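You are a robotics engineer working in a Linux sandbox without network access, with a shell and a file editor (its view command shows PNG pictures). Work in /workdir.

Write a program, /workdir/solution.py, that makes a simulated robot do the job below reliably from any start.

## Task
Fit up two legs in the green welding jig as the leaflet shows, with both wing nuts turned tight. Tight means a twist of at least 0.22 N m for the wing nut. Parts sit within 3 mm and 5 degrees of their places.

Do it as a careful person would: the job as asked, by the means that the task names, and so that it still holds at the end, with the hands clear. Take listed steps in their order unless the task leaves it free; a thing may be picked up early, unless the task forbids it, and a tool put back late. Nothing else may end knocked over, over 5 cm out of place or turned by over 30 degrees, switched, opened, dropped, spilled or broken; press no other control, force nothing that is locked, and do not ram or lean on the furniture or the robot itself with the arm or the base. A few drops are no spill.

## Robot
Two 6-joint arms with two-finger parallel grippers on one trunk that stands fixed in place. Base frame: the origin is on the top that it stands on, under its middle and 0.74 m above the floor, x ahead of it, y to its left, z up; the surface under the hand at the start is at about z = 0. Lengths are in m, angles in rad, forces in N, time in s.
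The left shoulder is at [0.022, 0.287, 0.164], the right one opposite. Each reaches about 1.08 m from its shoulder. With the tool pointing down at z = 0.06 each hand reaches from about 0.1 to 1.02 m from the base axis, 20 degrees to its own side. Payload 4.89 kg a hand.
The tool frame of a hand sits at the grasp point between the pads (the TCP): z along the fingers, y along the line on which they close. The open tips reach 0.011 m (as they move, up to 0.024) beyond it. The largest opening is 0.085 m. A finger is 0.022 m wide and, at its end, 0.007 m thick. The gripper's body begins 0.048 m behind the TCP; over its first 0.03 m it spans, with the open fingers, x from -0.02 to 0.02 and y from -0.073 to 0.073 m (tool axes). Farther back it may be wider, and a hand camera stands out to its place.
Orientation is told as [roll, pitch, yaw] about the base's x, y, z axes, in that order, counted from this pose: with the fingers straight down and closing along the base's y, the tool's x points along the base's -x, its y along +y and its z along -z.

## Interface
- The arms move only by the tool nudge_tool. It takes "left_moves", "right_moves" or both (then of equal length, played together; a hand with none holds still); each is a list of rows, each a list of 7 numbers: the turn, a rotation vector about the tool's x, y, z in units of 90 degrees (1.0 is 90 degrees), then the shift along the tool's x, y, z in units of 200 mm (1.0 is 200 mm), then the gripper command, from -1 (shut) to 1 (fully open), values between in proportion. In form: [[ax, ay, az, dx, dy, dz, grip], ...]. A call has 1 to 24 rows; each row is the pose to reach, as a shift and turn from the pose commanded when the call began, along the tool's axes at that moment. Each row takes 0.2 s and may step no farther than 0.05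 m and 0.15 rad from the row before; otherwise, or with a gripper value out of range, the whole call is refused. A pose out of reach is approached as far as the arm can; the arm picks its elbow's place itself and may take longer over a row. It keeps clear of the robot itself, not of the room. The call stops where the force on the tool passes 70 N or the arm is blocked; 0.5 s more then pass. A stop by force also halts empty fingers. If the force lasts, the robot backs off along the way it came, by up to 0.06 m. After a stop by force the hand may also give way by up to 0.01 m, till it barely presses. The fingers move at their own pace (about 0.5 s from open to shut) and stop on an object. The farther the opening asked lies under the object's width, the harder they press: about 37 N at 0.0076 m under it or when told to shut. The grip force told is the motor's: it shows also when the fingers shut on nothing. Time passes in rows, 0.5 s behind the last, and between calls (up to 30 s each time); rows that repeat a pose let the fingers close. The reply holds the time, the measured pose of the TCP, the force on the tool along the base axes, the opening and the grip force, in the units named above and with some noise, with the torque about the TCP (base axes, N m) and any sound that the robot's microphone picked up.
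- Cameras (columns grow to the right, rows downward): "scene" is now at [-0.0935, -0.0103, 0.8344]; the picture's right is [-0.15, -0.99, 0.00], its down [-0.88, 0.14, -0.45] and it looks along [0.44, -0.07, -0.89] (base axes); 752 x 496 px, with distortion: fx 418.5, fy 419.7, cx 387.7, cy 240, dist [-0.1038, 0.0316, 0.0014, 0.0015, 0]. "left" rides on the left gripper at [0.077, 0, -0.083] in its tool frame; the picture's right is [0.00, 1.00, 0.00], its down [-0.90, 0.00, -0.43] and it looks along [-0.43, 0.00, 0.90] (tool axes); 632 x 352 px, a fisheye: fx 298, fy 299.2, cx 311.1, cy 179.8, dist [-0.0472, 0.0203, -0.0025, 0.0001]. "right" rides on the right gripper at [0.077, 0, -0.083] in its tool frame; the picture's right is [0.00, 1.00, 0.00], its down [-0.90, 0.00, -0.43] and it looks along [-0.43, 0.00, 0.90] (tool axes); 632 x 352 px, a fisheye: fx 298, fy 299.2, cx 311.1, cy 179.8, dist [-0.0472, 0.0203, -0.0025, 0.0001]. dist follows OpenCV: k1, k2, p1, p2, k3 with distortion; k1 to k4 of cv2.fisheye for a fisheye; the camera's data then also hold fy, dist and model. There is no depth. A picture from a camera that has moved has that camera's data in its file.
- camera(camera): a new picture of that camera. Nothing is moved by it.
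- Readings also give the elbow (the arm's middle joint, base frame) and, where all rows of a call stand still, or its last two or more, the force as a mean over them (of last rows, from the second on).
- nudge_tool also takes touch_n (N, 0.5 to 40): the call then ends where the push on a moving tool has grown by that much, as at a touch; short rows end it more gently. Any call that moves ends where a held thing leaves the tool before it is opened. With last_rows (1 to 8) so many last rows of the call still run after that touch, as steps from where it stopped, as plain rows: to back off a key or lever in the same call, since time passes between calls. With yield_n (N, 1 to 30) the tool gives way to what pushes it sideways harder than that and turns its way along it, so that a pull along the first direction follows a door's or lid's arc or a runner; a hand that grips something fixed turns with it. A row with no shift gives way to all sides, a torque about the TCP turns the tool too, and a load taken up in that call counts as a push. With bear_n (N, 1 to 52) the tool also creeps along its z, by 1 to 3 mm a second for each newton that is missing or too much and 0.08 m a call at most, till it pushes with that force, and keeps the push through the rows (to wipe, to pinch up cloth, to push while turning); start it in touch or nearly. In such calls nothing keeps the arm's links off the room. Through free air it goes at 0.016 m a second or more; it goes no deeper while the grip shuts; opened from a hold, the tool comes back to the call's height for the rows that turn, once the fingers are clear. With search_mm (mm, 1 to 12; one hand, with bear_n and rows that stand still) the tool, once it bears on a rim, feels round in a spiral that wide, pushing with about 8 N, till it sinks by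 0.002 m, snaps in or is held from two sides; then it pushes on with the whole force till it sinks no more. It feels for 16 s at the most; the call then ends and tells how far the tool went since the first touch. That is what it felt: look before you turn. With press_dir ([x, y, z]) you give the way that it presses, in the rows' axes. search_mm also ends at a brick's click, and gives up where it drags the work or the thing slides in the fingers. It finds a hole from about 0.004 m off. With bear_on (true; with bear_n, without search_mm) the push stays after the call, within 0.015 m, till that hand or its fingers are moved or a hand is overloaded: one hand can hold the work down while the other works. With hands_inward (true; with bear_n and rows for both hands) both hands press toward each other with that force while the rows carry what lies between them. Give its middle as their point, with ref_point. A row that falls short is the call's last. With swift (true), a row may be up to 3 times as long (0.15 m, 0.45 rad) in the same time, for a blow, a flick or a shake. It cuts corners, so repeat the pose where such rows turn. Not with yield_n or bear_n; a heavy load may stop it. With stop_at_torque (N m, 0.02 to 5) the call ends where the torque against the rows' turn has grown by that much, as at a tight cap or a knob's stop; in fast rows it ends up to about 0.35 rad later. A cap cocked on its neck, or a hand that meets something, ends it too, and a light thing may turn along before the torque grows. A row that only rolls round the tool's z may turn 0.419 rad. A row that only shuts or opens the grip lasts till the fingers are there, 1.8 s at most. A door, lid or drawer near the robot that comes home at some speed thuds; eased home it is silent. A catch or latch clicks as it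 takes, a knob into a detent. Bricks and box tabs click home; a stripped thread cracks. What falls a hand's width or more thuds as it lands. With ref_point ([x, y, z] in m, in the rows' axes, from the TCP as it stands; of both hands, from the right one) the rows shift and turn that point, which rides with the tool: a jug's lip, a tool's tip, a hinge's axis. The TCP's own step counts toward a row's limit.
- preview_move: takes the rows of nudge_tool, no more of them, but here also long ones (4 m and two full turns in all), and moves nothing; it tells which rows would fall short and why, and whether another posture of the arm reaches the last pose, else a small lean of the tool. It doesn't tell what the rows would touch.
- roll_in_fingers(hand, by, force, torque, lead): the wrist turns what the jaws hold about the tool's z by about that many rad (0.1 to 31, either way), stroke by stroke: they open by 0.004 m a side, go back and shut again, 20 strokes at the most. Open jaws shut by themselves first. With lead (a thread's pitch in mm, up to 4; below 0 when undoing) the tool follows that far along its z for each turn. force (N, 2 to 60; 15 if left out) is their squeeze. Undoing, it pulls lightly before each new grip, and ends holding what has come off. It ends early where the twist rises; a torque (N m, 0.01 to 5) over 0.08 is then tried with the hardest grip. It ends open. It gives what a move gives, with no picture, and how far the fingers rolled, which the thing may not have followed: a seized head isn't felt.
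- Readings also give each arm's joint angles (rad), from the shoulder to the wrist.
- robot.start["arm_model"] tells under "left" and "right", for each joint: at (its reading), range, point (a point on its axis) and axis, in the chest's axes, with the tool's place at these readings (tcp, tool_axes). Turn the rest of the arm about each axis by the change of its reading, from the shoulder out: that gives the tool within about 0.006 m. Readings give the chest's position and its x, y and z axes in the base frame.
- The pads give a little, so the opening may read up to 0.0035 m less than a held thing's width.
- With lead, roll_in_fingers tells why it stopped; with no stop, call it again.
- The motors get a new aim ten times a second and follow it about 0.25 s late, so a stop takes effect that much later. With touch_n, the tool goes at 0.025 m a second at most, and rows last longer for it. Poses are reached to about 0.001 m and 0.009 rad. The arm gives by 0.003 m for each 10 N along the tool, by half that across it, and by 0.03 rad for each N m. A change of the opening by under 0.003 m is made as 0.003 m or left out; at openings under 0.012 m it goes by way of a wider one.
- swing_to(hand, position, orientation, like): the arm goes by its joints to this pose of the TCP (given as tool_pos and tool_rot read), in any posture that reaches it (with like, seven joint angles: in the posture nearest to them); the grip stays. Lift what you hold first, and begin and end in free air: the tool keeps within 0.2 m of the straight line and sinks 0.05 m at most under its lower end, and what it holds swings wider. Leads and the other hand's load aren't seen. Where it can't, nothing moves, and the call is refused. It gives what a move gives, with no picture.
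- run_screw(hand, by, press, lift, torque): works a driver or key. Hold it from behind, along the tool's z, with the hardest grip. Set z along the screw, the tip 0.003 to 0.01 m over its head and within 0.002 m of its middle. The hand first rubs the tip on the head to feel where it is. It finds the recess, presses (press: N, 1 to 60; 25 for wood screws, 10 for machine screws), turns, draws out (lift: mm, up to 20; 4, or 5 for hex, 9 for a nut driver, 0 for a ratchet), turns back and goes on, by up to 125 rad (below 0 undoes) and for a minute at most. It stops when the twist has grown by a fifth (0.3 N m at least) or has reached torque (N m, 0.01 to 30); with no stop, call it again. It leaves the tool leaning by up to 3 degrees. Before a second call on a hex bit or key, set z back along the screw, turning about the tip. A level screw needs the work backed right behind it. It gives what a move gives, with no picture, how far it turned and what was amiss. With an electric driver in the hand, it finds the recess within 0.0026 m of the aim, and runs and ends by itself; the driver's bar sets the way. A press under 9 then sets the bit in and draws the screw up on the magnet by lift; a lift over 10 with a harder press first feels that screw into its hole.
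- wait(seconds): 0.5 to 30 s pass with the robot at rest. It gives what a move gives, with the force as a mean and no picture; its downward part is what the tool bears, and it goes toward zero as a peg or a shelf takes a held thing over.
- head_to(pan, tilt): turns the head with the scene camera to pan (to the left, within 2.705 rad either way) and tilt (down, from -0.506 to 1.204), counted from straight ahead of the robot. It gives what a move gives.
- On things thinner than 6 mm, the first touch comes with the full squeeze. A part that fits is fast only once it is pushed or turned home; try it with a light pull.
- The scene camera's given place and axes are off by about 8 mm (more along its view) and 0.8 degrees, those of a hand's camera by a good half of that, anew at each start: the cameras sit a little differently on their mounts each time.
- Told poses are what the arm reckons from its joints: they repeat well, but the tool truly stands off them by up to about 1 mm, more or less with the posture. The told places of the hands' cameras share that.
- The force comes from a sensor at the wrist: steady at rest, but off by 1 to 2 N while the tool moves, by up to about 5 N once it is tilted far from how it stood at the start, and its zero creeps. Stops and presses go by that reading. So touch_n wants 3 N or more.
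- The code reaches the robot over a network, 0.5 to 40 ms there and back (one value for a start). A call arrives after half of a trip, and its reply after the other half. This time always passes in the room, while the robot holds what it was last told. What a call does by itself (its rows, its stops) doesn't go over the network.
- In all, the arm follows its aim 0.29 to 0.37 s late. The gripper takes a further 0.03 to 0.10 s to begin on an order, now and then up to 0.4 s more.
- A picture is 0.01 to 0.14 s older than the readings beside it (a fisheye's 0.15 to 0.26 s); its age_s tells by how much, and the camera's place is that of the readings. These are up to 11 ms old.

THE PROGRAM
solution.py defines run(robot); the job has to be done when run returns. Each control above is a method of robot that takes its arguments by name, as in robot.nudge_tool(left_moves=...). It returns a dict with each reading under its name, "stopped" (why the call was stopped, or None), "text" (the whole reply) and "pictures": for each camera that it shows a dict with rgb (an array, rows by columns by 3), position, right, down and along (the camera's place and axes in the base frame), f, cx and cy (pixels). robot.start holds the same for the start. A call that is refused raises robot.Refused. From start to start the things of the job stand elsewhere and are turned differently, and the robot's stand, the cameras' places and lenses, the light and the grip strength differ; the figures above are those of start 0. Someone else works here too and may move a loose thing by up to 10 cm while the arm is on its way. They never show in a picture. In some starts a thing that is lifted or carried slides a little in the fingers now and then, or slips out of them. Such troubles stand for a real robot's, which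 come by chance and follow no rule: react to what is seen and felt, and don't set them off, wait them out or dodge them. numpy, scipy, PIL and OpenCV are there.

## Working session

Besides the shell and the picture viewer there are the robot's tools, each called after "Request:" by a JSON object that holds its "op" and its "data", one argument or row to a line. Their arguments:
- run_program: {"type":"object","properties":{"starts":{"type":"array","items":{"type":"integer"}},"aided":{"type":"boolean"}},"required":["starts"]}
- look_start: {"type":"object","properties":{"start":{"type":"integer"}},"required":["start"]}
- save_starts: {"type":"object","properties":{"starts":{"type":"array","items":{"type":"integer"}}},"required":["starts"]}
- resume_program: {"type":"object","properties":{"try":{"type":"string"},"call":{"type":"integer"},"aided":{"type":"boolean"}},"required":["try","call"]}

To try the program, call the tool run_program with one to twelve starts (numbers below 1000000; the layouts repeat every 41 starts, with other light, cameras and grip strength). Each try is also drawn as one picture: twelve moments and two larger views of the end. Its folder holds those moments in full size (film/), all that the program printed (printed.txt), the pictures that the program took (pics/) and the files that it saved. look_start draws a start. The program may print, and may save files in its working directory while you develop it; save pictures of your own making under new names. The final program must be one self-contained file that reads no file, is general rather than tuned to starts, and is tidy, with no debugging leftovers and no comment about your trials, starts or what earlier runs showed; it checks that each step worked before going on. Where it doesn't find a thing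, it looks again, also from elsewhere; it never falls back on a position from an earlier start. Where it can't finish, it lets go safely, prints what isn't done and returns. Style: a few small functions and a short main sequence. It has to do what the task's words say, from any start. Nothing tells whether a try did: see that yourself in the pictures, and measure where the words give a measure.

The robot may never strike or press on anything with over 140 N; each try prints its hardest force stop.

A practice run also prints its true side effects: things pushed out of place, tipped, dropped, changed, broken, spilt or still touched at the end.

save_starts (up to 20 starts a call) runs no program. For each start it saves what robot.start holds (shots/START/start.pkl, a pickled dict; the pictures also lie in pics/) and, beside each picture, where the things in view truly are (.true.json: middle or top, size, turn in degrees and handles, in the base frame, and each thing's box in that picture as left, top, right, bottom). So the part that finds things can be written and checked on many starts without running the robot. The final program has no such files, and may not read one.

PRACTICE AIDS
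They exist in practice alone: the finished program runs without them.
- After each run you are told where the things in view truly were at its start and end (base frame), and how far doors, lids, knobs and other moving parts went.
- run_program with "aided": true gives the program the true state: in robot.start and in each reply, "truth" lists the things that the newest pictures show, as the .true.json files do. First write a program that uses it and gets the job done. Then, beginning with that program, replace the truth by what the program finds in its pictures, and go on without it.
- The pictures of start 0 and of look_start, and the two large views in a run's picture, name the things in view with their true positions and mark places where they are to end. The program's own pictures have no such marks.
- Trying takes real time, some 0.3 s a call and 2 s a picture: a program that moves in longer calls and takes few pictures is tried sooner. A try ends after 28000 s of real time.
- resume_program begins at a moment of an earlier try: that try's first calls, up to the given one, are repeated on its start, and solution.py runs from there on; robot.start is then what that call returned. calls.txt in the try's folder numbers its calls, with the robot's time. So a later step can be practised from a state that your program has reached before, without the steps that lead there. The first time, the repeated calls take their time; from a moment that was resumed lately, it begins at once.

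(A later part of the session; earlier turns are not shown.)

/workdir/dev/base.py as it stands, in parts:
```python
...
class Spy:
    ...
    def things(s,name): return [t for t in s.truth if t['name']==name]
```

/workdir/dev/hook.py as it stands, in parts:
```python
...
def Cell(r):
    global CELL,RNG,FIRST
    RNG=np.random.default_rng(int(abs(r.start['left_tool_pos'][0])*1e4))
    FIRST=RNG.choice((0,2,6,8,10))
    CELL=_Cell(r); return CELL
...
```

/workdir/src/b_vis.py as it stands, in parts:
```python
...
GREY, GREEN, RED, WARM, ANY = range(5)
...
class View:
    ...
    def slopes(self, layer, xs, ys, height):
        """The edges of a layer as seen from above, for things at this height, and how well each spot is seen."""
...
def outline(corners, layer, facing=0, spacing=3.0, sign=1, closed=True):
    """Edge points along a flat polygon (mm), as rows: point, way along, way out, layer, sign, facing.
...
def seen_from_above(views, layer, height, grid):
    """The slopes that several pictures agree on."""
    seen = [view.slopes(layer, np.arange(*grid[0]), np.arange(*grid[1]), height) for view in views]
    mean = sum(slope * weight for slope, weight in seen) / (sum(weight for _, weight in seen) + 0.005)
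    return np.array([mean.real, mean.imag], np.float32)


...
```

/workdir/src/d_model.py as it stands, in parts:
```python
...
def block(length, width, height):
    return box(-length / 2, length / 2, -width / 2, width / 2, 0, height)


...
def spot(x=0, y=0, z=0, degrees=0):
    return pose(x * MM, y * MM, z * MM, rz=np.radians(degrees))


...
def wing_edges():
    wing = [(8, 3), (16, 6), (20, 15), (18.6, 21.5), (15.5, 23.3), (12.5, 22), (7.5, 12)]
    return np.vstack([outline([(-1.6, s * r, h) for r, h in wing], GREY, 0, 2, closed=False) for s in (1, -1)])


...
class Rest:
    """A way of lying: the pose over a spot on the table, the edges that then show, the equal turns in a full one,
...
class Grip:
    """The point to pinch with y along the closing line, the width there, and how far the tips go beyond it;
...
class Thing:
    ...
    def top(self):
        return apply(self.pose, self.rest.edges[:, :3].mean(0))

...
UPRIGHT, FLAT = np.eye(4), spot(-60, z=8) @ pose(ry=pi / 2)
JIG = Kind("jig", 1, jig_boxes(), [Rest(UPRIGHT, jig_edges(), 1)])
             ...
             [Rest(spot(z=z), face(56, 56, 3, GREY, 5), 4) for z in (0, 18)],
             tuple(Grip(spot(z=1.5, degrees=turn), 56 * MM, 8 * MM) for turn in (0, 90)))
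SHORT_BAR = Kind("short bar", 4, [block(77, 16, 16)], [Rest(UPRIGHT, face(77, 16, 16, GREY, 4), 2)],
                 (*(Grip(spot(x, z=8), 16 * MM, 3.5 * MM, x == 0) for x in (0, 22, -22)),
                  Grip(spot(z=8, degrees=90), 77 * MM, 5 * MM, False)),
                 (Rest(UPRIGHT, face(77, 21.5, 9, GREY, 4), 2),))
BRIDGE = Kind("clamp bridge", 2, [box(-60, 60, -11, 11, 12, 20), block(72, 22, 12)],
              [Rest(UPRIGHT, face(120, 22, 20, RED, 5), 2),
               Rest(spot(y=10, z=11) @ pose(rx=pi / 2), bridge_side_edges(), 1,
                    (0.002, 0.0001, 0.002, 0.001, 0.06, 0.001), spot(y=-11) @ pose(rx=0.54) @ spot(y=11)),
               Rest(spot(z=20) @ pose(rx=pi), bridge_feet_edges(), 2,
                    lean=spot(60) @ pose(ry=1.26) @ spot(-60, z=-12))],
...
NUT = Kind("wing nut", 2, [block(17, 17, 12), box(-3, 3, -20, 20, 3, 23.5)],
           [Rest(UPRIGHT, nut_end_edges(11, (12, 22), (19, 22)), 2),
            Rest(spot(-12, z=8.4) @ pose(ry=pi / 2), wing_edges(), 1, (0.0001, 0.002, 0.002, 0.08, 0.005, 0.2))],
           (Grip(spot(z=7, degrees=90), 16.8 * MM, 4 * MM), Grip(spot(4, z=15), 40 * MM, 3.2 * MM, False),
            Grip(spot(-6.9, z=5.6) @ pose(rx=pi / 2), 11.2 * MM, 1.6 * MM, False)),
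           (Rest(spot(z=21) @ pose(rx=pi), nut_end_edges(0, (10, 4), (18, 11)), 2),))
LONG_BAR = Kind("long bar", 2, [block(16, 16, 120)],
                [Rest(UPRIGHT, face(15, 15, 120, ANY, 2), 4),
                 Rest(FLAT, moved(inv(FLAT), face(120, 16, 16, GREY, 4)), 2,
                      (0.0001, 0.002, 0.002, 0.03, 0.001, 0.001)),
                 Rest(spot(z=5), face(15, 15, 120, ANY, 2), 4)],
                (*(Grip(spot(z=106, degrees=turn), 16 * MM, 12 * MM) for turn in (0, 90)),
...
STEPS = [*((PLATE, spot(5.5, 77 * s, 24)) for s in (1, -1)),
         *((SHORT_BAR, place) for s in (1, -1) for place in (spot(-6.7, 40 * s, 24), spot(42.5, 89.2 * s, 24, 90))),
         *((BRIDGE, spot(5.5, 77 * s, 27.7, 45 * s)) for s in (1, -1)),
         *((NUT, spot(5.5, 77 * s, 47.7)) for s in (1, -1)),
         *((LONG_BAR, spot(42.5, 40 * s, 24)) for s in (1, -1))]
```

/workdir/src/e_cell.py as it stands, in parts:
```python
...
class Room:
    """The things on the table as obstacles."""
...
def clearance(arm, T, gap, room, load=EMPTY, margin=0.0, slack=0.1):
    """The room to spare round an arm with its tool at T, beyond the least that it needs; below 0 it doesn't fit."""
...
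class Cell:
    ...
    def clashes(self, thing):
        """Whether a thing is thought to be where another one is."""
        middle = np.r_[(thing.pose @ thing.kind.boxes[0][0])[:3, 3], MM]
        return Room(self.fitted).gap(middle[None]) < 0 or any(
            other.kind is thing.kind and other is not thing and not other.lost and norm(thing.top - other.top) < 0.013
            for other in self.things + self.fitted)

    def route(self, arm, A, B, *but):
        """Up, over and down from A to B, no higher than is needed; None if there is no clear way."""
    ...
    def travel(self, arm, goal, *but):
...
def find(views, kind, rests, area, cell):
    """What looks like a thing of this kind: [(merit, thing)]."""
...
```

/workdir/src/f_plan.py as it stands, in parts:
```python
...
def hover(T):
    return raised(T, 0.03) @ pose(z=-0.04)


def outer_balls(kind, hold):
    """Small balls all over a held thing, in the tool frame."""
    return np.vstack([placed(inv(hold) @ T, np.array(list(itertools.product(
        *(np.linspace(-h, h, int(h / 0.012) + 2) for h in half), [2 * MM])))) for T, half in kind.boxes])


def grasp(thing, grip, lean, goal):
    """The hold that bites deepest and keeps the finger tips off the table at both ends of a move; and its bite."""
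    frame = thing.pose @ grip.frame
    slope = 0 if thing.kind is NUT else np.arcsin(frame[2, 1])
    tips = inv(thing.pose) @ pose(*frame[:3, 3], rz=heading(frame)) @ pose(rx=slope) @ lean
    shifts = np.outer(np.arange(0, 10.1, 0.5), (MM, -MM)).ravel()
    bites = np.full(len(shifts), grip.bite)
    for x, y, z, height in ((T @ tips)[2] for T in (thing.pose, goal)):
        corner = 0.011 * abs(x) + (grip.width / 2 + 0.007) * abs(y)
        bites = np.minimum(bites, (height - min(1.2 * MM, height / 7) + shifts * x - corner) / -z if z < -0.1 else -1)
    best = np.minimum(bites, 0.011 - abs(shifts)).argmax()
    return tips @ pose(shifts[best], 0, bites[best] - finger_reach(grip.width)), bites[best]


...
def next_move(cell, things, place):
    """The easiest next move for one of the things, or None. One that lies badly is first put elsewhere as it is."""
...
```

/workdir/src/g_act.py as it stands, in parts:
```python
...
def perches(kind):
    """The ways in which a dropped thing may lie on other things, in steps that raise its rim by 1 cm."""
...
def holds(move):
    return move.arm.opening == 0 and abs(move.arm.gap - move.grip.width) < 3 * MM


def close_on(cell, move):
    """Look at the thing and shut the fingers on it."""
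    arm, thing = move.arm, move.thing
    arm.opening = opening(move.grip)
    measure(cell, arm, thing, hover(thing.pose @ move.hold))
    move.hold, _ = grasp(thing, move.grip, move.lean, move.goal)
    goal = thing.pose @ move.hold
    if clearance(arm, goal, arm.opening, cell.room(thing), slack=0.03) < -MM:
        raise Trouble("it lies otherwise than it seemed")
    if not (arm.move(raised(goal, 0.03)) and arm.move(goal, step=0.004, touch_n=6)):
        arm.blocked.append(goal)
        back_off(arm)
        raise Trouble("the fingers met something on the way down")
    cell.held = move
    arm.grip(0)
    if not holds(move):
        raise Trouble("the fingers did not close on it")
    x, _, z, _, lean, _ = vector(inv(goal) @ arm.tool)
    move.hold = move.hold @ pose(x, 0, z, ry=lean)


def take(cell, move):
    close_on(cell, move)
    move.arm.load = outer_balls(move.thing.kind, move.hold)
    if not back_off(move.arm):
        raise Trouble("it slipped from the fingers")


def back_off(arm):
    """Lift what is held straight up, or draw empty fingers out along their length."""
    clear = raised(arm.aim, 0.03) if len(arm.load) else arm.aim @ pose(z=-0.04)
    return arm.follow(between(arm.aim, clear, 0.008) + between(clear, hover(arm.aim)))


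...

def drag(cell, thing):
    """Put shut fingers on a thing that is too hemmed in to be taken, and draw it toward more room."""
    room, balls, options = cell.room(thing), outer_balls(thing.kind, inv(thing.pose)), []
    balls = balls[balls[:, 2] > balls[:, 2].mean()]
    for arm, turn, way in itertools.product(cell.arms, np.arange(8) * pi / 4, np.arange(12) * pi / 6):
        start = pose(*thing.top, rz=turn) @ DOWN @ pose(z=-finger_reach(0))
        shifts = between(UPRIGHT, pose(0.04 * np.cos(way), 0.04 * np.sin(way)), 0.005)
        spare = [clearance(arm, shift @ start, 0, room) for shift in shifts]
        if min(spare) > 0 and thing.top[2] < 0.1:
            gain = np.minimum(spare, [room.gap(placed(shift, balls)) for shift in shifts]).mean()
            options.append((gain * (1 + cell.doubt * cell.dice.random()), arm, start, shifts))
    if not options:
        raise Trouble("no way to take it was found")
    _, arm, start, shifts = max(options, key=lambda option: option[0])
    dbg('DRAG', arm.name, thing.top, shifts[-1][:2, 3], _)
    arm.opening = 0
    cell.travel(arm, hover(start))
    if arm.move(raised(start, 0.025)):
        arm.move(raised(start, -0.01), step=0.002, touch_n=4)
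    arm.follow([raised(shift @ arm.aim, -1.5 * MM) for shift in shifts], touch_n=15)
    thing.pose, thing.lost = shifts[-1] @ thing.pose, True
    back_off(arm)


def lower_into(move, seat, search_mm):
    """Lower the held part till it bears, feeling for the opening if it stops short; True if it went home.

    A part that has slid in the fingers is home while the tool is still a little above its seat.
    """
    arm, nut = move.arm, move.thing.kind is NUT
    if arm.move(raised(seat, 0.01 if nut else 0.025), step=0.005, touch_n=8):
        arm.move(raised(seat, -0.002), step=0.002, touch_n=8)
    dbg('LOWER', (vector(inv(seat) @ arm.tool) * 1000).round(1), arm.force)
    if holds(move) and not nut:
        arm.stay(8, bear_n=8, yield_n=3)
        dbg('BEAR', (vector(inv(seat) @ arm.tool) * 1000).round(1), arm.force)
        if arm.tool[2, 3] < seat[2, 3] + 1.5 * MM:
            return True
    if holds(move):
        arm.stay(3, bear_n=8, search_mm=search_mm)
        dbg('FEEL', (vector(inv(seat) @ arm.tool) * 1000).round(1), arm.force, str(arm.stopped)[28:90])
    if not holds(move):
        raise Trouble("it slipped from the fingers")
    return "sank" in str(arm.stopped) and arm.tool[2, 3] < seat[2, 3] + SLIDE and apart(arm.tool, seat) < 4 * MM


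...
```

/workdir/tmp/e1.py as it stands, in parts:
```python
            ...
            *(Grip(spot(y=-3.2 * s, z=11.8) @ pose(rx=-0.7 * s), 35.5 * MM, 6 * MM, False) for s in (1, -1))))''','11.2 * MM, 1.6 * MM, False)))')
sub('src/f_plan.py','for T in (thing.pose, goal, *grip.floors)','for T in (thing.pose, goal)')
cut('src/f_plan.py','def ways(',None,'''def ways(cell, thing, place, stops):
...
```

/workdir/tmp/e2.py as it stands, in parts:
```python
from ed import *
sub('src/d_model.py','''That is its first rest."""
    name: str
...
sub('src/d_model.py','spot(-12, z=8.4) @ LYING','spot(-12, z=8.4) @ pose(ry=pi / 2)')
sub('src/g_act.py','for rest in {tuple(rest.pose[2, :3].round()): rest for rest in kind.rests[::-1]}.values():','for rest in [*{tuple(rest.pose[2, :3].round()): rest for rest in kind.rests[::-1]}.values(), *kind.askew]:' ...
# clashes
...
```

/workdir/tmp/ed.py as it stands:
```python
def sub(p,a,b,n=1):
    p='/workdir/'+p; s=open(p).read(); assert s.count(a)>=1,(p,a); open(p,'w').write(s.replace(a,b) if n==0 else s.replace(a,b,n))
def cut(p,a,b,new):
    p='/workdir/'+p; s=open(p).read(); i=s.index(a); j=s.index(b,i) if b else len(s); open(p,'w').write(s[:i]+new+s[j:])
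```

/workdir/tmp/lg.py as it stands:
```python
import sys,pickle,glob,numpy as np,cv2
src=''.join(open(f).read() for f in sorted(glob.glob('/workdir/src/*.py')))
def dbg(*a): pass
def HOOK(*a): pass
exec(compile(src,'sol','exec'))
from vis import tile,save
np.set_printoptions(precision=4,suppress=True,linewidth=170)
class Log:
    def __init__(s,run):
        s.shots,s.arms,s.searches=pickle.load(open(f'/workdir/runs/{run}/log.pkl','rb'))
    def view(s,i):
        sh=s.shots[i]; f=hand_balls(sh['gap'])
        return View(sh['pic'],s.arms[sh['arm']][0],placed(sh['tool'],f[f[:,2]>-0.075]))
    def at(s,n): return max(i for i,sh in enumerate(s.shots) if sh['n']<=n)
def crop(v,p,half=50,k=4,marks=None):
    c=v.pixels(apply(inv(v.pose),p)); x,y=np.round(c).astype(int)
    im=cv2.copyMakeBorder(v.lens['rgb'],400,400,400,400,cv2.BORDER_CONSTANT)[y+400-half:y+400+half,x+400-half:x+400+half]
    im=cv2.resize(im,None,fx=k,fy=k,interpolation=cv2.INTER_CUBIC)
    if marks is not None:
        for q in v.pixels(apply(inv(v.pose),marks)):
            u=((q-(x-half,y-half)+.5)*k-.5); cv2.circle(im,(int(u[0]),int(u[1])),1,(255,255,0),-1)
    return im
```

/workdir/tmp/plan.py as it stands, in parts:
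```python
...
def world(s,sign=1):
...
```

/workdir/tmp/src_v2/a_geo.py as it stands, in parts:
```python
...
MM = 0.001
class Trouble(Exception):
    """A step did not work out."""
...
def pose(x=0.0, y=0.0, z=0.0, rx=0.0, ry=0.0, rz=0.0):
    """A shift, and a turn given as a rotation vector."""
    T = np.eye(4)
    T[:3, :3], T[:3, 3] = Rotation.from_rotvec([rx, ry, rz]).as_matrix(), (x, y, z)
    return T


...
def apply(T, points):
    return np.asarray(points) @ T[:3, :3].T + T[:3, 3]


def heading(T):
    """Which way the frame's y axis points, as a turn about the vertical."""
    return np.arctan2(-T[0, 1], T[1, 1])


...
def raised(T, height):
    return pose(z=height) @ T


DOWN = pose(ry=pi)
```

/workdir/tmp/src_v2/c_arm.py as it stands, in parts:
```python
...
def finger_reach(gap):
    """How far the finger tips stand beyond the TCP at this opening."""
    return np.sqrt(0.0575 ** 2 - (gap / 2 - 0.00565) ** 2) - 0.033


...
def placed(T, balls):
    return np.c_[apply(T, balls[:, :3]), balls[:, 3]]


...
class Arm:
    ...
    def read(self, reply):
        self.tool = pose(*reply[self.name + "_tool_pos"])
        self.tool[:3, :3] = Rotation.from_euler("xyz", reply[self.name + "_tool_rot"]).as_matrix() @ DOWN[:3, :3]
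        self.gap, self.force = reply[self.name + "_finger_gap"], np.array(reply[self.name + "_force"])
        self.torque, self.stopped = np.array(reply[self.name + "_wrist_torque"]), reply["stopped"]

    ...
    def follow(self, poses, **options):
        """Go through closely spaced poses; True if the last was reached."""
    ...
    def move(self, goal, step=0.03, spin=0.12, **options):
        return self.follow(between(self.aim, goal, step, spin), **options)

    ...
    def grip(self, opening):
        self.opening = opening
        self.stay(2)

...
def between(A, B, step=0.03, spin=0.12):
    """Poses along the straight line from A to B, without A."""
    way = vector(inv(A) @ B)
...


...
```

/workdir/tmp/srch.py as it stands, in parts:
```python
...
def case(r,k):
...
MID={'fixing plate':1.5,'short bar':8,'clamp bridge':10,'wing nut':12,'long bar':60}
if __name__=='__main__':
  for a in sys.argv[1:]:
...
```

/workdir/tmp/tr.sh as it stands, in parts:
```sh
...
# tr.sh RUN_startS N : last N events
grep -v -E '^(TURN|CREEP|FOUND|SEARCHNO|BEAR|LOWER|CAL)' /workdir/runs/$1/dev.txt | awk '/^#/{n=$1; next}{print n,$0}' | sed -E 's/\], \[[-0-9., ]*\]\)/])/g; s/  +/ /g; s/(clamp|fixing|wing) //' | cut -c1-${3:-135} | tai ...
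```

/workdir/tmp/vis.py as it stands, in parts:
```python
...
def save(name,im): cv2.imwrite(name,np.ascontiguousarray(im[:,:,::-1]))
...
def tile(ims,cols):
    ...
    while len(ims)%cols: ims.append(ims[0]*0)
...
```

View /workdir/tmp/v1.png

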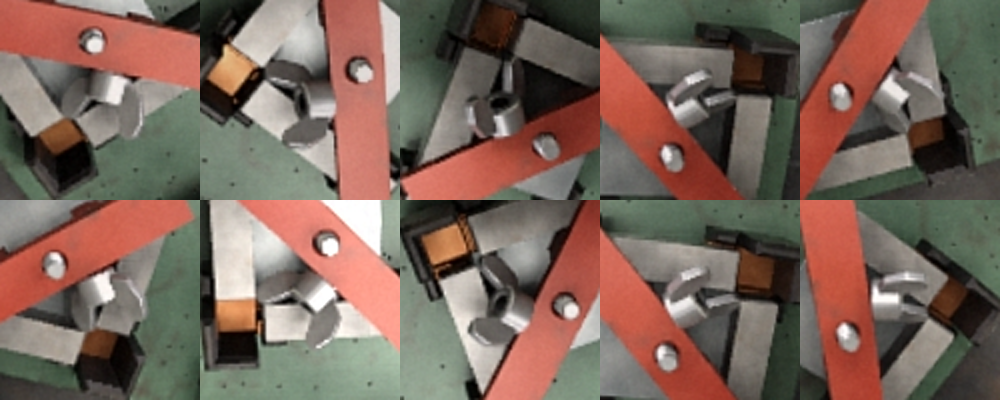

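```bash
cd /workdir/tmp; cat > t1.py <<'E'
from srch import *
ly=NUT.rests[1]
wing=[(8,3),(16,6),(20,15),(18.6,21.5),(15.5,23.3),(12.5,22),(7.5,12)]
def var(name):
    out=[]
    for s in (1,-1):
        T=pose(z=0.012)@pose(rx=1.0*s)@pose(z=-0.0084)@ly.pose
        both=wing_edges()
        up=outline([(-0,s*r,h) for r,h in wing],GREY,0,2,closed=False)
        side=np.array([np.sin(1.0),np.cos(1.0)*s])*8.2   # hub silhouettes
        hub=outline([(side[0],side[1],0),(side[0],side[1],11),(-side[0],-side[1],11),(-side[0],-side[1],0)],GREY,0,2)
        e={'both':both,'up':up,'uphub':np.vstack([up,hub]),'all':np.vstack([both,hub])}[name]
        out.append(Rest(T,e,1))
    return out
for name in sys.argv[1:]:
  for k in range(1,7):
    L,s,kind,J,views,tr,fitted=case('022_start7',k)
    NUT.askew=var(name)
    x,y=.29,-.06; area=x-.13,x+.13,y-.13,y+.13
    f=sorted(find(views,kind,perches(kind),area,2*MM),key=lambda i:-i[0]); o=[]; seen=[]
    for m,t in f:
        c=apply(t.pose,[0,0,12*MM])
        if any(norm(c-q)<0.006 for q in seen): continue
        seen.append(c); d=norm(c-(0.303,-0.052,0.048))
        if not Cell.clashes(type('C',(),dict(things=[],fitted=fitted)),t) and len(o)<4: o.append(f"{m:.2f}/{d*1000:.0f}mm/t{np.degrees(np.arccos(t.pose[2,2])):.0f}/r{np.degrees(np.arcsin(t.pose[2,1])):.0f}")
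    print(name,k,*o,flush=True)
E
(python3 t1.py both up > o1.txt & python3 t1.py uphub all > o2.txt; wait); cat o1.txt o2.txt
```

```text
both 1 0.52/120mm/t1/r-1 0.49/125mm/t89/r0 0.46/53mm/t91/r-31 0.45/100mm/t90/r57
both 2 0.53/126mm/t90/r0 0.52/120mm/t2/r1 0.48/102mm/t89/r2 0.47/115mm/t90/r-58
both 3 0.54/126mm/t90/r0 0.51/81mm/t89/r-29 0.49/119mm/t29/r29 0.49/115mm/t90/r-58
both 4 0.53/120mm/t1/r1 0.50/126mm/t89/r0 0.50/105mm/t90/r1 0.47/111mm/t90/r30
both 5 0.53/120mm/t1/r1 0.44/99mm/t91/r29 0.43/106mm/t90/r-0 0.43/65mm/t90/r-30
both 6 0.53/120mm/t0/r-0 0.50/126mm/t89/r0 0.49/76mm/t89/r-0 0.47/69mm/t89/r-57
up 1 0.60/39mm/t91/r-56 0.57/70mm/t91/r-57 0.55/71mm/t90/r57 0.54/126mm/t89/r57
up 2 0.61/122mm/t90/r58 0.57/71mm/t91/r57 0.57/70mm/t90/r-58 0.55/27mm/t90/r57
up 3 0.64/28mm/t91/r57 0.64/120mm/t91/r57 0.62/97mm/t90/r57 0.60/114mm/t91/r57
up 4 0.62/70mm/t91/r-57 0.61/8mm/t90/r58 0.59/39mm/t91/r-57 0.51/45mm/t90/r57
up 5 0.62/39mm/t90/r-56 0.61/9mm/t89/r57 0.54/10mm/t91/r-58 0.53/88mm/t90/r-58
up 6 0.63/9mm/t90/r57 0.57/39mm/t91/r-56 0.57/71mm/t91/r-57 0.50/91mm/t90/r57
uphub 1 0.52/120mm/t1/r-1 0.51/112mm/t89/r29 0.49/125mm/t89/r0 0.46/53mm/t91/r-31
uphub 2 0.53/126mm/t90/r0 0.52/120mm/t2/r1 0.48/102mm/t89/r2 0.45/63mm/t89/r-30
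uphub 3 0.54/126mm/t90/r0 0.51/81mm/t89/r-29 0.49/119mm/t29/r29 0.49/87mm/t90/r-57
uphub 4 0.53/120mm/t1/r1 0.50/126mm/t89/r0 0.50/105mm/t90/r1 0.47/111mm/t90/r30
uphub 5 0.53/120mm/t1/r1 0.45/46mm/t89/r28 0.44/99mm/t91/r29 0.43/106mm/t90/r-0
uphub 6 0.53/120mm/t0/r-0 0.50/126mm/t89/r0 0.49/76mm/t89/r-0 0.45/52mm/t90/r-31
all 1 0.52/120mm/t1/r-1 0.51/112mm/t89/r29 0.49/125mm/t89/r0 0.46/53mm/t91/r-31
all 2 0.53/126mm/t90/r0 0.52/120mm/t2/r1 0.48/102mm/t89/r2 0.45/63mm/t89/r-30
all 3 0.54/126mm/t90/r0 0.52/120mm/t0/r0 0.51/81mm/t89/r-29 0.47/77mm/t90/r-31
all 4 0.53/120mm/t1/r1 0.50/126mm/t89/r0 0.50/105mm/t90/r1 0.47/111mm/t90/r30
all 5 0.53/120mm/t1/r1 0.44/62mm/t90/r30 0.44/99mm/t91/r29 0.43/106mm/t90/r-0
all 6 0.53/120mm/t0/r-0 0.50/126mm/t89/r0 0.49/76mm/t89/r-0 0.45/52mm/t90/r-31
```

```bash
cd /workdir/tmp; cat > t2.py <<'E'
from srch import *
from scipy.ndimage import gaussian_filter
def stray(views,room,area):
    grid=((area[0],area[1],2*MM),(area[2],area[3],2*MM))
    zs=np.arange(0.016,0.09,0.002)
    agree=np.stack([norm(seen_from_above(tuple(views),ANY,round(z,3),grid),axis=0) for z in zs],-1)
    idx=np.argwhere(agree>TH)
    pts=np.array([area[0],area[2],0.016])+idx*2*MM
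    local=pts@room.frames[:,:3,:3].transpose(0,2,1)+room.frames[:,None,:3,3]
    gap=norm(np.maximum(abs(local)-room.halves[:,None],0),axis=2).min(0)
    pts=pts[gap>GAP]
    if not len(pts): return []
    cnt=(cdist(pts,pts)<0.012).sum(1)
    out=[]
    for i in np.argsort(-cnt):
        if all(norm(pts[i]-q)>0.03 for _,q in out): out.append((cnt[i],pts[i]))
        if len(out)==3: break
    return out
if __name__=='__main__':
  GAP=0.005
  for a in sys.argv[1:]:
    r,k=a.split(':'); L,s,kind,J,views,tr,fitted=case('0'+r.replace('_','_start'),int(k))
    x,y=J[:2,3]; area=x-.075,x+.075,y-.15,y+.15
    for f in fitted:
        if f.kind is NUT: f.kind=replace(NUT,boxes=[block(42,42,24)])
    room=Room([Thing(JIG,None,J)]+fitted); o=[]
    for TH in (0.7,0.8):
        o.append('|')
        o+= [f"{n}/{min(norm(p-u['centre']) for u in tr if not any(norm(g.pose[:2,3]-u['centre'][:2])<0.004 for g in fitted))*1000:.0f}mm/z{p[2]*1000:.0f}" for n,p in stray(views,room,area)]
    print(a,kind.name,*o,flush=True)
E
python3 t2.py 22_7:1 22_7:2 22_7:3 22_7:4 22_7:5 22_7:6 21_6:8 21_6:9 21_4:0 21_4:1 21_7:0 21_1:1 22_13:5 2>&1 | tail -20
```

```text
Traceback (most recent call last):
  File "/workdir/tmp/t2.py", line 29, in <module>
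    o+= [f"{n}/{min(norm(p-u['centre']) for u in tr if not any(norm(g.pose[:2,3]-u['centre'][:2])<0.004 for g in fitted))*1000:.0f}mm/z{p[2]*1000:.0f}" for n,p in stray(views,room,area)]
                                                                                                                                                                   ~~~~~^^^^^^^^^^^^^^^^^
  File "/workdir/tmp/t2.py", line 13, in stray
    cnt=(cdist(pts,pts)<0.012).sum(1)
         ~~~~~^^^^^^^^^
numpy._core._exceptions._ArrayMemoryError: Unable to allocate 4.60 GiB for an array with shape (24838, 24838) and data type float64
```

```bash
cd /workdir/tmp; cat > t2.py <<'E'
from srch import *
from scipy.ndimage import gaussian_filter
def vol(views,room,area,mode):
    xs,ys,zs=np.arange(area[0],area[1],MM),np.arange(area[2],area[3],MM),np.arange(0.016,0.09,0.002)
    P=np.stack(np.meshgrid(xs,ys,zs,indexing='ij'),-1)
    free=np.ones(P.shape[:3],bool)
    for F,h in zip(room.frames,room.halves): free&=(abs(apply(F,P))>h+GAP).any(-1)
    A=[]
    for z in zs:
        s=[v.slopes(ANY,xs,ys,z) for v in views]
        w=np.array([b>0 for a,b in s]); a=np.array([a for a,b in s])
        A.append(abs((a*w).sum(0))/np.maximum(w.sum(0),4))
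    A=np.stack(A,-1)
    return P,free,A
if __name__=='__main__':
  GAP=0.005; ims=[]
  for a in sys.argv[1:]:
    r,k=a.split(':'); L,s,kind,J,views,tr,fitted=case('0'+r.replace('_','_start'),int(k))
    x,y=J[:2,3]; area=x-.075,x+.075,y-.15,y+.15
    for f in fitted:
        if f.kind is NUT: f.kind=replace(NUT,boxes=[block(42,42,24)])
    room=Room([Thing(JIG,None,J)]+fitted); o=[]
    P,free,A=vol(views,room,area,0)
    B=gaussian_filter(A**2,(2,2,0.5))
    best=B.argmax(2); top=B.max(2)
    isfree=np.take_along_axis(free,best[...,None],2)[...,0]
    S=gaussian_filter(top*isfree,4)
    i,j=np.unravel_index(S.argmax(),S.shape); p=P[i,j,best[i,j]]
    lost=[u for u in tr if not any(norm(g.pose[:2,3]-u['centre'][:2])<0.004 for g in fitted)]
    print(a,kind.name,round(S.max(),2),(min((p-u['centre'] for u in lost),key=norm)*1000).round(),flush=True)
    ims.append(np.uint8(np.clip(np.stack([top*isfree*500,top*300,best*7*(top>0.2)],-1),0,255)))
  save('v1.png',tile([cv2.resize(i,None,fx=1.3,fy=1.3) for i in ims],3))
E
python3 t2.py 22_7:1 22_7:2 22_7:3 22_7:4 21_6:8 21_6:9 21_4:0 21_7:0 21_1:1 2>&1 | tail -20
```

```text
22_7:1 wing nut 0.44 [-4. -2.  6.]
22_7:2 wing nut 0.41 [-5. -1.  6.]
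22_7:3 wing nut 0.43 [-4. -2.  6.]
22_7:4 wing nut 0.45 [-5. -2.  6.]
21_6:8 long bar 0.43 [ 12.  45. -20.]
21_6:9 long bar 0.32 [33. -1. 16.]
21_4:0 fixing plate 0.37 [-1. -0. -1.]
21_7:0 wing nut 0.33 [-123.  -88.   -2.]
21_1:1 short bar 0.48 [-49. 111.  -8.]
```

View /workdir/tmp/v1.png

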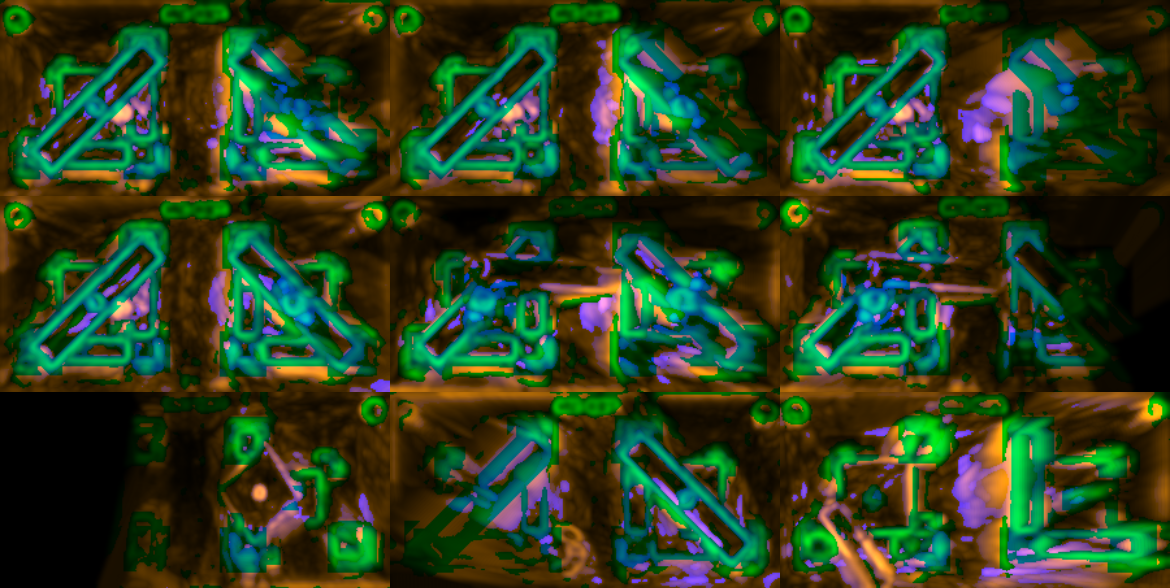

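```bash
cd /workdir; grep -v -E '^(TURN|CREEP|FOUND|SEARCHNO|CAL)' runs/022_start4/dev.txt | awk '/^#/{n=$1; next}{print n,$0}' | sed -E 's/  +/ /g; s/(clamp|fixing|wing) //' | grep -E 'plate|SEARCH|DRAG|SET|LOWER|BEAR|FEEL|TRUTH' | cut -c1-125 | head -58; grep -E "^#[0-9]+ t[0-9.]+ nudge . 2  \[0\.[0-9]+, -?0\.[0-9]+, 0\.0[12]" runs/022_start4/dev.txt | cut -c1-150 | head -12
```

```text
#56 MOVE plate left 1 0.44 [0.3798 0.311 0.018 ] None [ 0. 0. -1.]
#64 MEASURE plate 0.9 1.0 [ 0.2 -0.2 -0. 0. -0. 0.5]
#73 TROUBLE plate dropped for practice
#91 SEARCH [0.3292 0.016 0.1003] [([0.331, -0.008, 0.03], -18.0, 9, [0.023, 0.037]), ([0.422, 0.231, 0.02], -62.0, 0, [0.018,
#91 DRAG left [ 0.3307 -0.0078 0.0316] [ 0.02 -0.0346] 0.0023357613676604438
#113 SEARCH [ 0.3507 -0.0425 0.0316] [([0.331, -0.011, 0.03], -15.0, 9, [0.024, 0.037]), ([0.422, 0.231, 0.02], -62.0, 0, [0.
#113 DRAG right [ 0.3307 -0.0106 0.0312] [ 0.02 -0.0346] 0.003073601007943133
#136 SEARCH [ 0.3507 -0.0453 0.0312] [([0.331, -0.013, 0.03], -13.0, 10, [0.024, 0.037]), ([0.422, 0.231, 0.02], -62.0, 0, [0
#136 DRAG left [ 0.3307 -0.0115 0.0314] [ 0.02 -0.0346] -0.0007619024109919308
#160 SEARCH [ 0.3507 -0.0461 0.0314] [([0.33, -0.015, 0.03], -9.0, 10, [0.024, 0.037]), ([0.422, 0.231, 0.02], -62.0, 0, [0.0
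#160 DRAG left [ 0.3302 -0.0147 0.0314] [ 0.02 -0.0346] -0.0007554302434114162
#182 SEARCH [ 0.3502 -0.0494 0.0314] [([0.329, -0.019, 0.028], -1.0, 22, [0.012, 0.045]), ([0.422, 0.231, 0.02], -62.0, 0, [0
#182 DRAG left [ 0.3293 -0.0188 0.0295] [ 0.02 -0.0346] 0.0033321566651028805
#203 SEARCH [ 0.3493 -0.0534 0.0295] [([0.331, -0.021, 0.028], 3.0, 21, [0.012, 0.043]), ([0.422, 0.231, 0.02], -62.0, 0, [0.
#203 DRAG left [ 0.3305 -0.0214 0.0286] [-0.02 -0.0346] 5.5028142023490986e-05
#224 SEARCH [ 0.3105 -0.0561 0.0286] [([0.317, -0.047, 0.024], -1.0, 21, [0.012, 0.036]), ([0.422, 0.231, 0.02], -62.0, 0, [0
#224 MOVE plate right 1 1.37 [ 0.3162 -0.0463 0.0219] [ 0.38 -0.48 0. ] [ 0. -0. -1.]
#231 MEASURE plate 0.77 0.72 [ 0.6 0.8 -0.1 12.3 5.4 -6.7]
#239 SET [ 0. -0.7 0.5 0.8 0.3 -2.1]
#241 MOVE plate right 0 0.4 [ 0.38 -0.48 0. ] None [ 0. 0. -1.]
#247 MEASURE plate 0.88 0.99 [ 0.3 -0.4 0. 0. -0. 6.9]
#254 LOWER [ 1. 0.3 -34.7 -2. -0. 4.8] [-0.9 0.8 1.4]
#254 TROUBLE plate it slipped from the fingers
#272 SEARCH [0.3442 0.0275 0.0617] [([0.381, -0.464, 0.002], 1.0, 0, [0.0, 0.003]), ([0.422, 0.231, 0.02], -62.0, 0, [0.018, 
#312 MOVE plate right 0 0.41 [ 0.3803 -0.4628 0. ] None [ 0. -0. -1.]
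#318 MEASURE plate 0.88 1.0 [ 0.4 0. -0. -0. 0. -4.7]
#321 TROUBLE plate the fingers did not close on it
#340 SEARCH [ 0.3816 -0.4636 0.0097] [([0.382, -0.474, 0.002], 0.0, 0, [0.0, 0.003]), ([0.422, 0.231, 0.02], -62.0, 0, [0.018
#340 MOVE plate right 0 0.41 [ 0.3816 -0.4734 -0. ] None [-0. 0. -1.]
#346 MEASURE plate 0.88 1.0 [-0. -0.1 0. -0. -0. -0.6]
#349 TROUBLE plate the fingers did not close on it
#367 SEARCH [ 0.3816 -0.474 0.0065] [([0.44, -0.512, 0.002], 0.0, 0, [0.0, 0.003]), ([0.422, 0.231, 0.02], -62.0, 0, [0.018, 
#367 MOVE plate right 0 0.42 [ 0.4399 -0.5112 0. ] None [ 0. 0. -1.]
#373 MEASURE plate 0.89 1.0 [-0.3 -0.5 -0. 0. -0. -1.2]
#380 LOWER [ 0.4 0.5 -33. -5. 5. -3.7] [0.1 0.3 1.3]
#381 BEAR [ 0.4 0.6 -33. -4. 7. -3.7] [-1.2 -1.1 5.8]
#382 FEEL [ -1.5 -0.9 -0. -4. -12. 3.2] [-0.3 -0.2 0.9] ): it sank and bears again, or is held from two sides; the com
#390 MEASURE plate 0.97 1.0 [ -0.1 0.3 0.1 7.7 -18.7 -2.2]
#390 TRUTH placed [-0.2 -0.9 0.5] -90.0 0 [0.024, 0.027]
#390 MOVE plate left 1 0.54 [0.4216 0.2311 0.018 ] None [ 0. 0. -1.]
#399 MEASURE plate 0.85 0.98 [ 0. 0.1 -0. -0. -0. 3.3]
#403 TROUBLE plate it slipped from the fingers
#421 SEARCH [0.4212 0.2312 0.0507] [([0.343, 0.027, 0.026], -90.0, 0, [0.024, 0.027]), ([0.422, 0.231, 0.02], -62.0, 0, [0.01
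#421 MOVE plate left 1 0.55 [0.4214 0.2312 0.018 ] None [-0. -0. -1.]
#427 MEASURE plate 0.89 0.96 [ 0.1 0.2 -0. 0. -0. 2. ]
#434 LOWER [ 0.2 -0. -3.4 -0. -2. 1.7] [-0.5 1. 1.5]
#435 BEAR [ 0.7 0.5 -3.2 -2. -2. 1.7] [-1.5 -1.2 5.7]
#436 FEEL [ 0.8 0.5 -2.2 -1. -13. 3.7] [-0.7 4.3 3.2] 
#439 LOWER [ 0.3 0.3 -2.6 -3. 1. 4.7] [0. 0.2 1.3]
#440 BEAR [ 0.6 0.7 -2.6 -5. -2. 5.7] [-0.5 0.9 8.1]
#441 FEEL [ 0.2 -0.3 -2.4 -4. -4. 6.7] [ 0.2 -0.2 0.7] : it sank and bears again, or is held from two sides; the comm
#449 MEASURE plate 0.98 1.0 [ -0.5 -0.1 -0.7 -15.2 -0.9 -9.5]
#449 TRUTH placed [0.3 0. 0.5] 179.0 0 [0.024, 0.027]
#464 LOWER [ 0.5 0.2 -0.1 3. 1. -3.4] [-1.9 0.7 4.4]
#465 BEAR [ 0.5 0.5 -0.1 7. 5. -1.5] [-0.8 0.4 6.2]
#473 TRUTH placed [-0.5 0. 0. ] 90.0 90 [0.024, 0.04]
#487 SET [ 0.1 0. -0.1 2.1 -4. 0.2]
#523 SEARCH [0.3822 0.0466 0.1129] [([0.198, 0.343, 0.008], -103.0, 90, [0.0, 0.016]), ([0.198, 0.248, 0.008], -103.0, 90, [0
#240 t528.0 nudge r 2  [0.3807, -0.4828, 0.0226] [0.0, 0.363, 1.573] F [-1.3, 1.6, 0.6] T [-0.16, -0.17, 0.05] gap 0.068 0.0
#250 t542.1 nudge r 2  [0.3887, -0.4801, 0.0224] [0.007, 0.0, 0.007] F [-1.9, 1.1, 5.5] T [0.14, -0.07, 0.04] gap 0.0548 0.7 stops so far: 1, the hard
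#321 t681.8 nudge r 2  [0.3895, -0.4635, 0.0269] [0.003, 0.003, -3.131] F [-2.3, 1.4, 19.5] T [0.01, 0.08, -0.02] gap 0.0 29.8 stops so far: 1, the ha
#322 t683.5 nudge r 2  [0.3895, -0.4636, 0.0274] [0.002, 0.002, -3.131] F [-1.2, 0.6, 4.1] T [0.0, -0.05, -0.03] gap 0.012 0.0 stops so far: 1, the ha
#349 t727.6 nudge r 2  [0.3896, -0.4739, 0.0237] [-0.002, 0.0, 0.005] F [-1.6, -0.2, 12.7] T [0.04, 0.01, 0.0] gap 0.0 31.1 stops so far: 1, the harde
#350 t729.2 nudge r 2  [0.3895, -0.4738, 0.0242] [0.0, 0.0, 0.005] F [-0.1, -0.1, 1.4] T [0.1, 0.0, -0.02] gap 0.012 0.1 stops so far: 1, the hardest 
#376 t769.5 nudge r 2  [0.4401, -0.5038, 0.0203] [-0.002, 0.002, 1.572] F [0.0, -0.1, 1.1] T [0.04, -0.01, -0.03] gap 0.056 39.8 stops so far: 1, the 
#459 t930.1 nudge l 2  [0.2625, 0.1963, 0.0289] [0.0, -0.001, -0.318] F [0.7, -0.1, 0.1] T [-0.05, 0.03, 0.0] gap 0.0159 40.0 stops so far: 1, the har
#482 t975.4 nudge l 2  [0.1676, 0.1743, 0.0285] [-0.002, -0.262, -2.953] F [-0.4, 0.6, 1.8] T [-0.01, -0.01, 0.01] gap 0.0159 40.0 stops so far: 1, th
#488 t986.6 nudge l 2  [0.36, 0.4856, 0.0285] [-0.002, -0.266, -1.571] F [-0.7, -0.1, 0.3] T [0.06, -0.09, 0.02] gap 0.0284 0.0 stops so far: 1, the h
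#499 t1003.7 nudge l 2  [0.3599, 0.4792, 0.0294] [-0.002, -0.005, 1.566] F [0.2, 0.1, 0.7] T [0.08, -0.03, 0.0] gap 0.0159 39.4 stops so far: 1, the h
#539 t1082.7 nudge l 2  [0.3605, 0.4799, 0.0184] [0.003, 0.024, -0.784] F [-0.2, 0.4, 0.2] T [-0.07, -0.03, 0.0] gap 0.0853 0.1 stops so far: 1, the h
```

```bash
cd /workdir/tmp; cat > e5.py <<'E'
from ed import *
sub('src/f_plan.py','best = np.minimum(bites, 0.011 - abs(shifts)).argmax()','best = (np.minimum(bites, 0.011 - abs(shifts)) - abs(shifts) / 20).argmax()')
sub('src/d_model.py','tuple(Grip(spot(z=1.5, degrees=turn), 56 * MM, 8 * MM) for turn in (0, 90)))','tuple(Grip(spot(z=1.5, degrees=turn), 56 * MM, bite * MM, bite == 8) for bite in (8, 2) for turn in (0, 90)))')
sub('src/g_act.py','''    cell.held = move
    arm.grip(0)
''','''    if thing.top[2] < 5 * MM:  # the tips move out as the fingers shut, so they must know where the table is
        arm.move(raised(goal, -0.008), step=0.001, touch_n=3)
        arm.move(raised(arm.tool, finger_reach(move.grip.width - 2 * MM) - finger_reach(arm.opening)))
    cell.held = move
    arm.grip(0)
''')
sub('src/g_act.py','''    if not back_off(move.arm):
''','''    if not (back_off(move.arm) and holds(move)):
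''')
cut('src/g_act.py','def drag(','def lower_into(','''def drag(cell, thing):
    """Put shut fingers on a thing that is too hemmed in to be taken, and draw it to where there is more room."""
    arm, start, shifts = plan_drag(cell, thing)
    dbg('DRAG', arm.name, thing.top, shifts[-1][:2, 3], start[:3, 2])
    arm.opening = 0
    cell.travel(arm, hover(start))
    if arm.move(raised(start, 0.025)):
        arm.move(raised(start, -0.01), step=0.002, touch_n=4)
    arm.follow([raised(shift @ arm.aim, -1.5 * MM) for shift in shifts], touch_n=15)
    thing.pose, thing.lost = pose(*(arm.tool - start)[:2, 3]) @ thing.pose, True
    back_off(arm)


''')
s=open('/workdir/src/f_plan.py').read()
s+='''

def plan_drag(cell, thing):
    """An arm, a pose with its finger tips on the thing, and the shifts that draw it to a roomier spot."""
    def worth(shifts):
        x, y, z = apply(shifts[-1], thing.top)
        spare = [clearance(arm, pose(x, y, max(z, 0.016) + 0.012, rz=turn) @ DOWN, 0.04, room)
                 for arm in cell.arms for turn in np.arange(8) * pi / 4]
        rubs = sum(room.gap(placed(shift, upper)) < 0 for shift in shifts)
        return 20 * np.clip(spare, 0, 0.015).sum() - rubs / 2 - len(shifts) / 20 + 4 * cell.doubt * cell.dice.random()

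    room, balls, starts = cell.room(thing), outer_balls(thing.kind, inv(thing.pose)), []
    upper = balls[balls[:, 2] > balls[:, 2].mean()]
    for tilt, arm, turn in itertools.product((0, 0.45, -0.45, 0.85, -0.85), cell.arms, np.arange(8) * pi / 4):
        T = pose(*thing.top, rz=turn) @ pose(ry=tilt) @ DOWN @ pose(0.01 * np.sign(tilt), 0, -finger_reach(0))
        if thing.top[2] < 0.1 and clearance(arm, T, 0, room) > 0 and cell.route(arm, arm.park, hover(T)):
            starts.append((arm, T))
    paths = [between(UPRIGHT, pose(length * np.cos(way), length * np.sin(way)), 0.01)
             for length in (0.03, 0.06, 0.1, 0.15, 0.2) for way in np.arange(16) * pi / 8]
    for shifts, (arm, T) in itertools.product(sorted(paths, key=worth, reverse=True), starts):
        if all(clearance(arm, S, 0, room) > 0 for S in [hover(shifts[-1] @ T), *(shift @ T for shift in shifts)]):
            return arm, T, shifts
    raise Trouble("no way to take it was found")
'''
open('/workdir/src/f_plan.py','w').write(s)
E
python3 e5.py; cat > t3.py <<'E'
from plan import *
for s,kind,ri,(x,y,a),nfit in ((4,SHORT_BAR,0,(0.435,-0.124,78),5),(5,BRIDGE,2,(0.215,-0.281,-169),7),(13,LONG_BAR,1,(0.446,0.027,60),11)):
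    if str(s) not in sys.argv[1:]: continue
    c=world(s); J=c.arms[0].jig
    for k,p in STEPS[:nfit]:
        t=[t for t in c.things if t.kind is k]
        if t: c.things.remove(t[0])
        c.fitted.append(Thing(k,k.rests[0],J@p))
    c.things=[t for t in c.things if t.kind is not kind]
    if s==4:
        b=[t for t in c.things if t.kind is BRIDGE and t.pose[0,3]>.4][0]; b.pose=pose(.466,-.083,rz=np.radians(-89))
    if s==13:
        import json
        a=np.degrees(heading(np.eye(4)))+a
    t=Thing(kind,kind.rests[ri],pose(x,y,rz=np.radians(a))@kind.rests[ri].pose); c.things.append(t); c.doubt=.05
    for a in c.arms: a.opening=0
    for k in range(4):
        t0=time.time(); m=next_move(c,[t],J@STEPS[nfit][1])
        if m: print(s,'move',m.arm.name,kind.grips.index(m.grip),m.cost,time.time()-t0); break
        arm,T,sh=plan_drag(c,t); print(s,'drag',arm.name,T[:3,2],T[2,0],sh[-1][:2,3],time.time()-t0); t.pose=sh[-1]@t.pose
E
ls ../shots | tr '\n' ' '; (python3 t3.py 4 13 > o1.txt 2>&1 & python3 t3.py 5 > o2.txt 2>&1; wait); cat o1.txt o2.txt
```

```text
0 1 10 11 12 13 14 15 16 17 18 19 2 20 21 22 23 24 25 26 27 28 29 3 30 31 32 33 34 35 36 37 38 39 4 40 5 6 7 8 9 4 drag left [ 0.  0. -1.] -1.2246467991473532e-16 [-0.   -0.03] 1.4882984161376953
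4 drag left [ 0.  0. -1.] -1.2246467991473532e-16 [ 0.0424 -0.0424] 1.5780744552612305
4 move right 0 0.16903009125661292 0.03296041488647461
13 drag left [ 0.  0. -1.] -1.2246467991473532e-16 [-0.0277 -0.0115] 0.8093421459197998
13 drag left [ 0.  0. -1.] -1.2246467991473532e-16 [ 0.0115 -0.0277] 0.8067235946655273
13 drag left [ 0.  0. -1.] -1.2246467991473532e-16 [-0.0115  0.0277] 1.1021254062652588
13 drag left [ 0.  0. -1.] -1.2246467991473532e-16 [ 0.0115 -0.0277] 0.8107025623321533
5 drag right [-0.435   0.     -0.9004] 0.4349655341112301 [ 0.1414 -0.1414] 0.832373857498169
5 move right 0 1.2931498488254904 8.289152145385742
```

```bash
cd /workdir/tmp; cat > e6.py <<'E'
from ed import *
sub('src/f_plan.py','''    room, balls, starts = cell.room(thing), outer_balls(thing.kind, inv(thing.pose)), []
    upper = balls[balls[:, 2] > balls[:, 2].mean()]
''','''    room, balls, starts = cell.room(thing), outer_balls(thing.kind, inv(raised(thing.pose, 4 * MM))), []
''')
sub('src/f_plan.py','placed(shift, upper)','placed(shift, balls)')
E
python3 e6.py; sed -i 's/(0.446,0.027,60)/(0.438,0.027,88)/' t3.py; (python3 t3.py 4 13 > o1.txt 2>&1 & python3 t3.py 5 > o2.txt 2>&1; wait); cat o1.txt o2.txt; python3 - <<'E'
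from lg import *
L=Log('022_start13'); s=L.searches[-1]
save('v1.png',tile([cv2.resize(L.view(i).lens['rgb'],None,fx=.8,fy=.8) for i in s['views'][:4]],2))
E
```

```text
4 drag left [ 0.  0. -1.] -1.2246467991473532e-16 [-0.   -0.03] 1.502851963043213
4 drag left [ 0.  0. -1.] -1.2246467991473532e-16 [ 0.0424 -0.0424] 1.6243221759796143
4 move right 0 0.16903009125661292 0.035028934478759766
13 drag left [ 0.  0. -1.] -1.2246467991473532e-16 [-0.   -0.03] 0.7335495948791504
13 drag left [ 0.  0. -1.] -1.2246467991473532e-16 [0.   0.03] 0.8579413890838623
13 drag left [ 0.  0. -1.] -1.2246467991473532e-16 [-0.   -0.03] 0.7169132232666016
13 drag left [ 0.  0. -1.] -1.2246467991473532e-16 [0.   0.03] 0.8551509380340576
5 drag right [-0.435   0.     -0.9004] 0.4349655341112301 [ 0.1414 -0.1414] 0.8738129138946533
5 move right 0 1.2931498488254904 8.58561110496521
```

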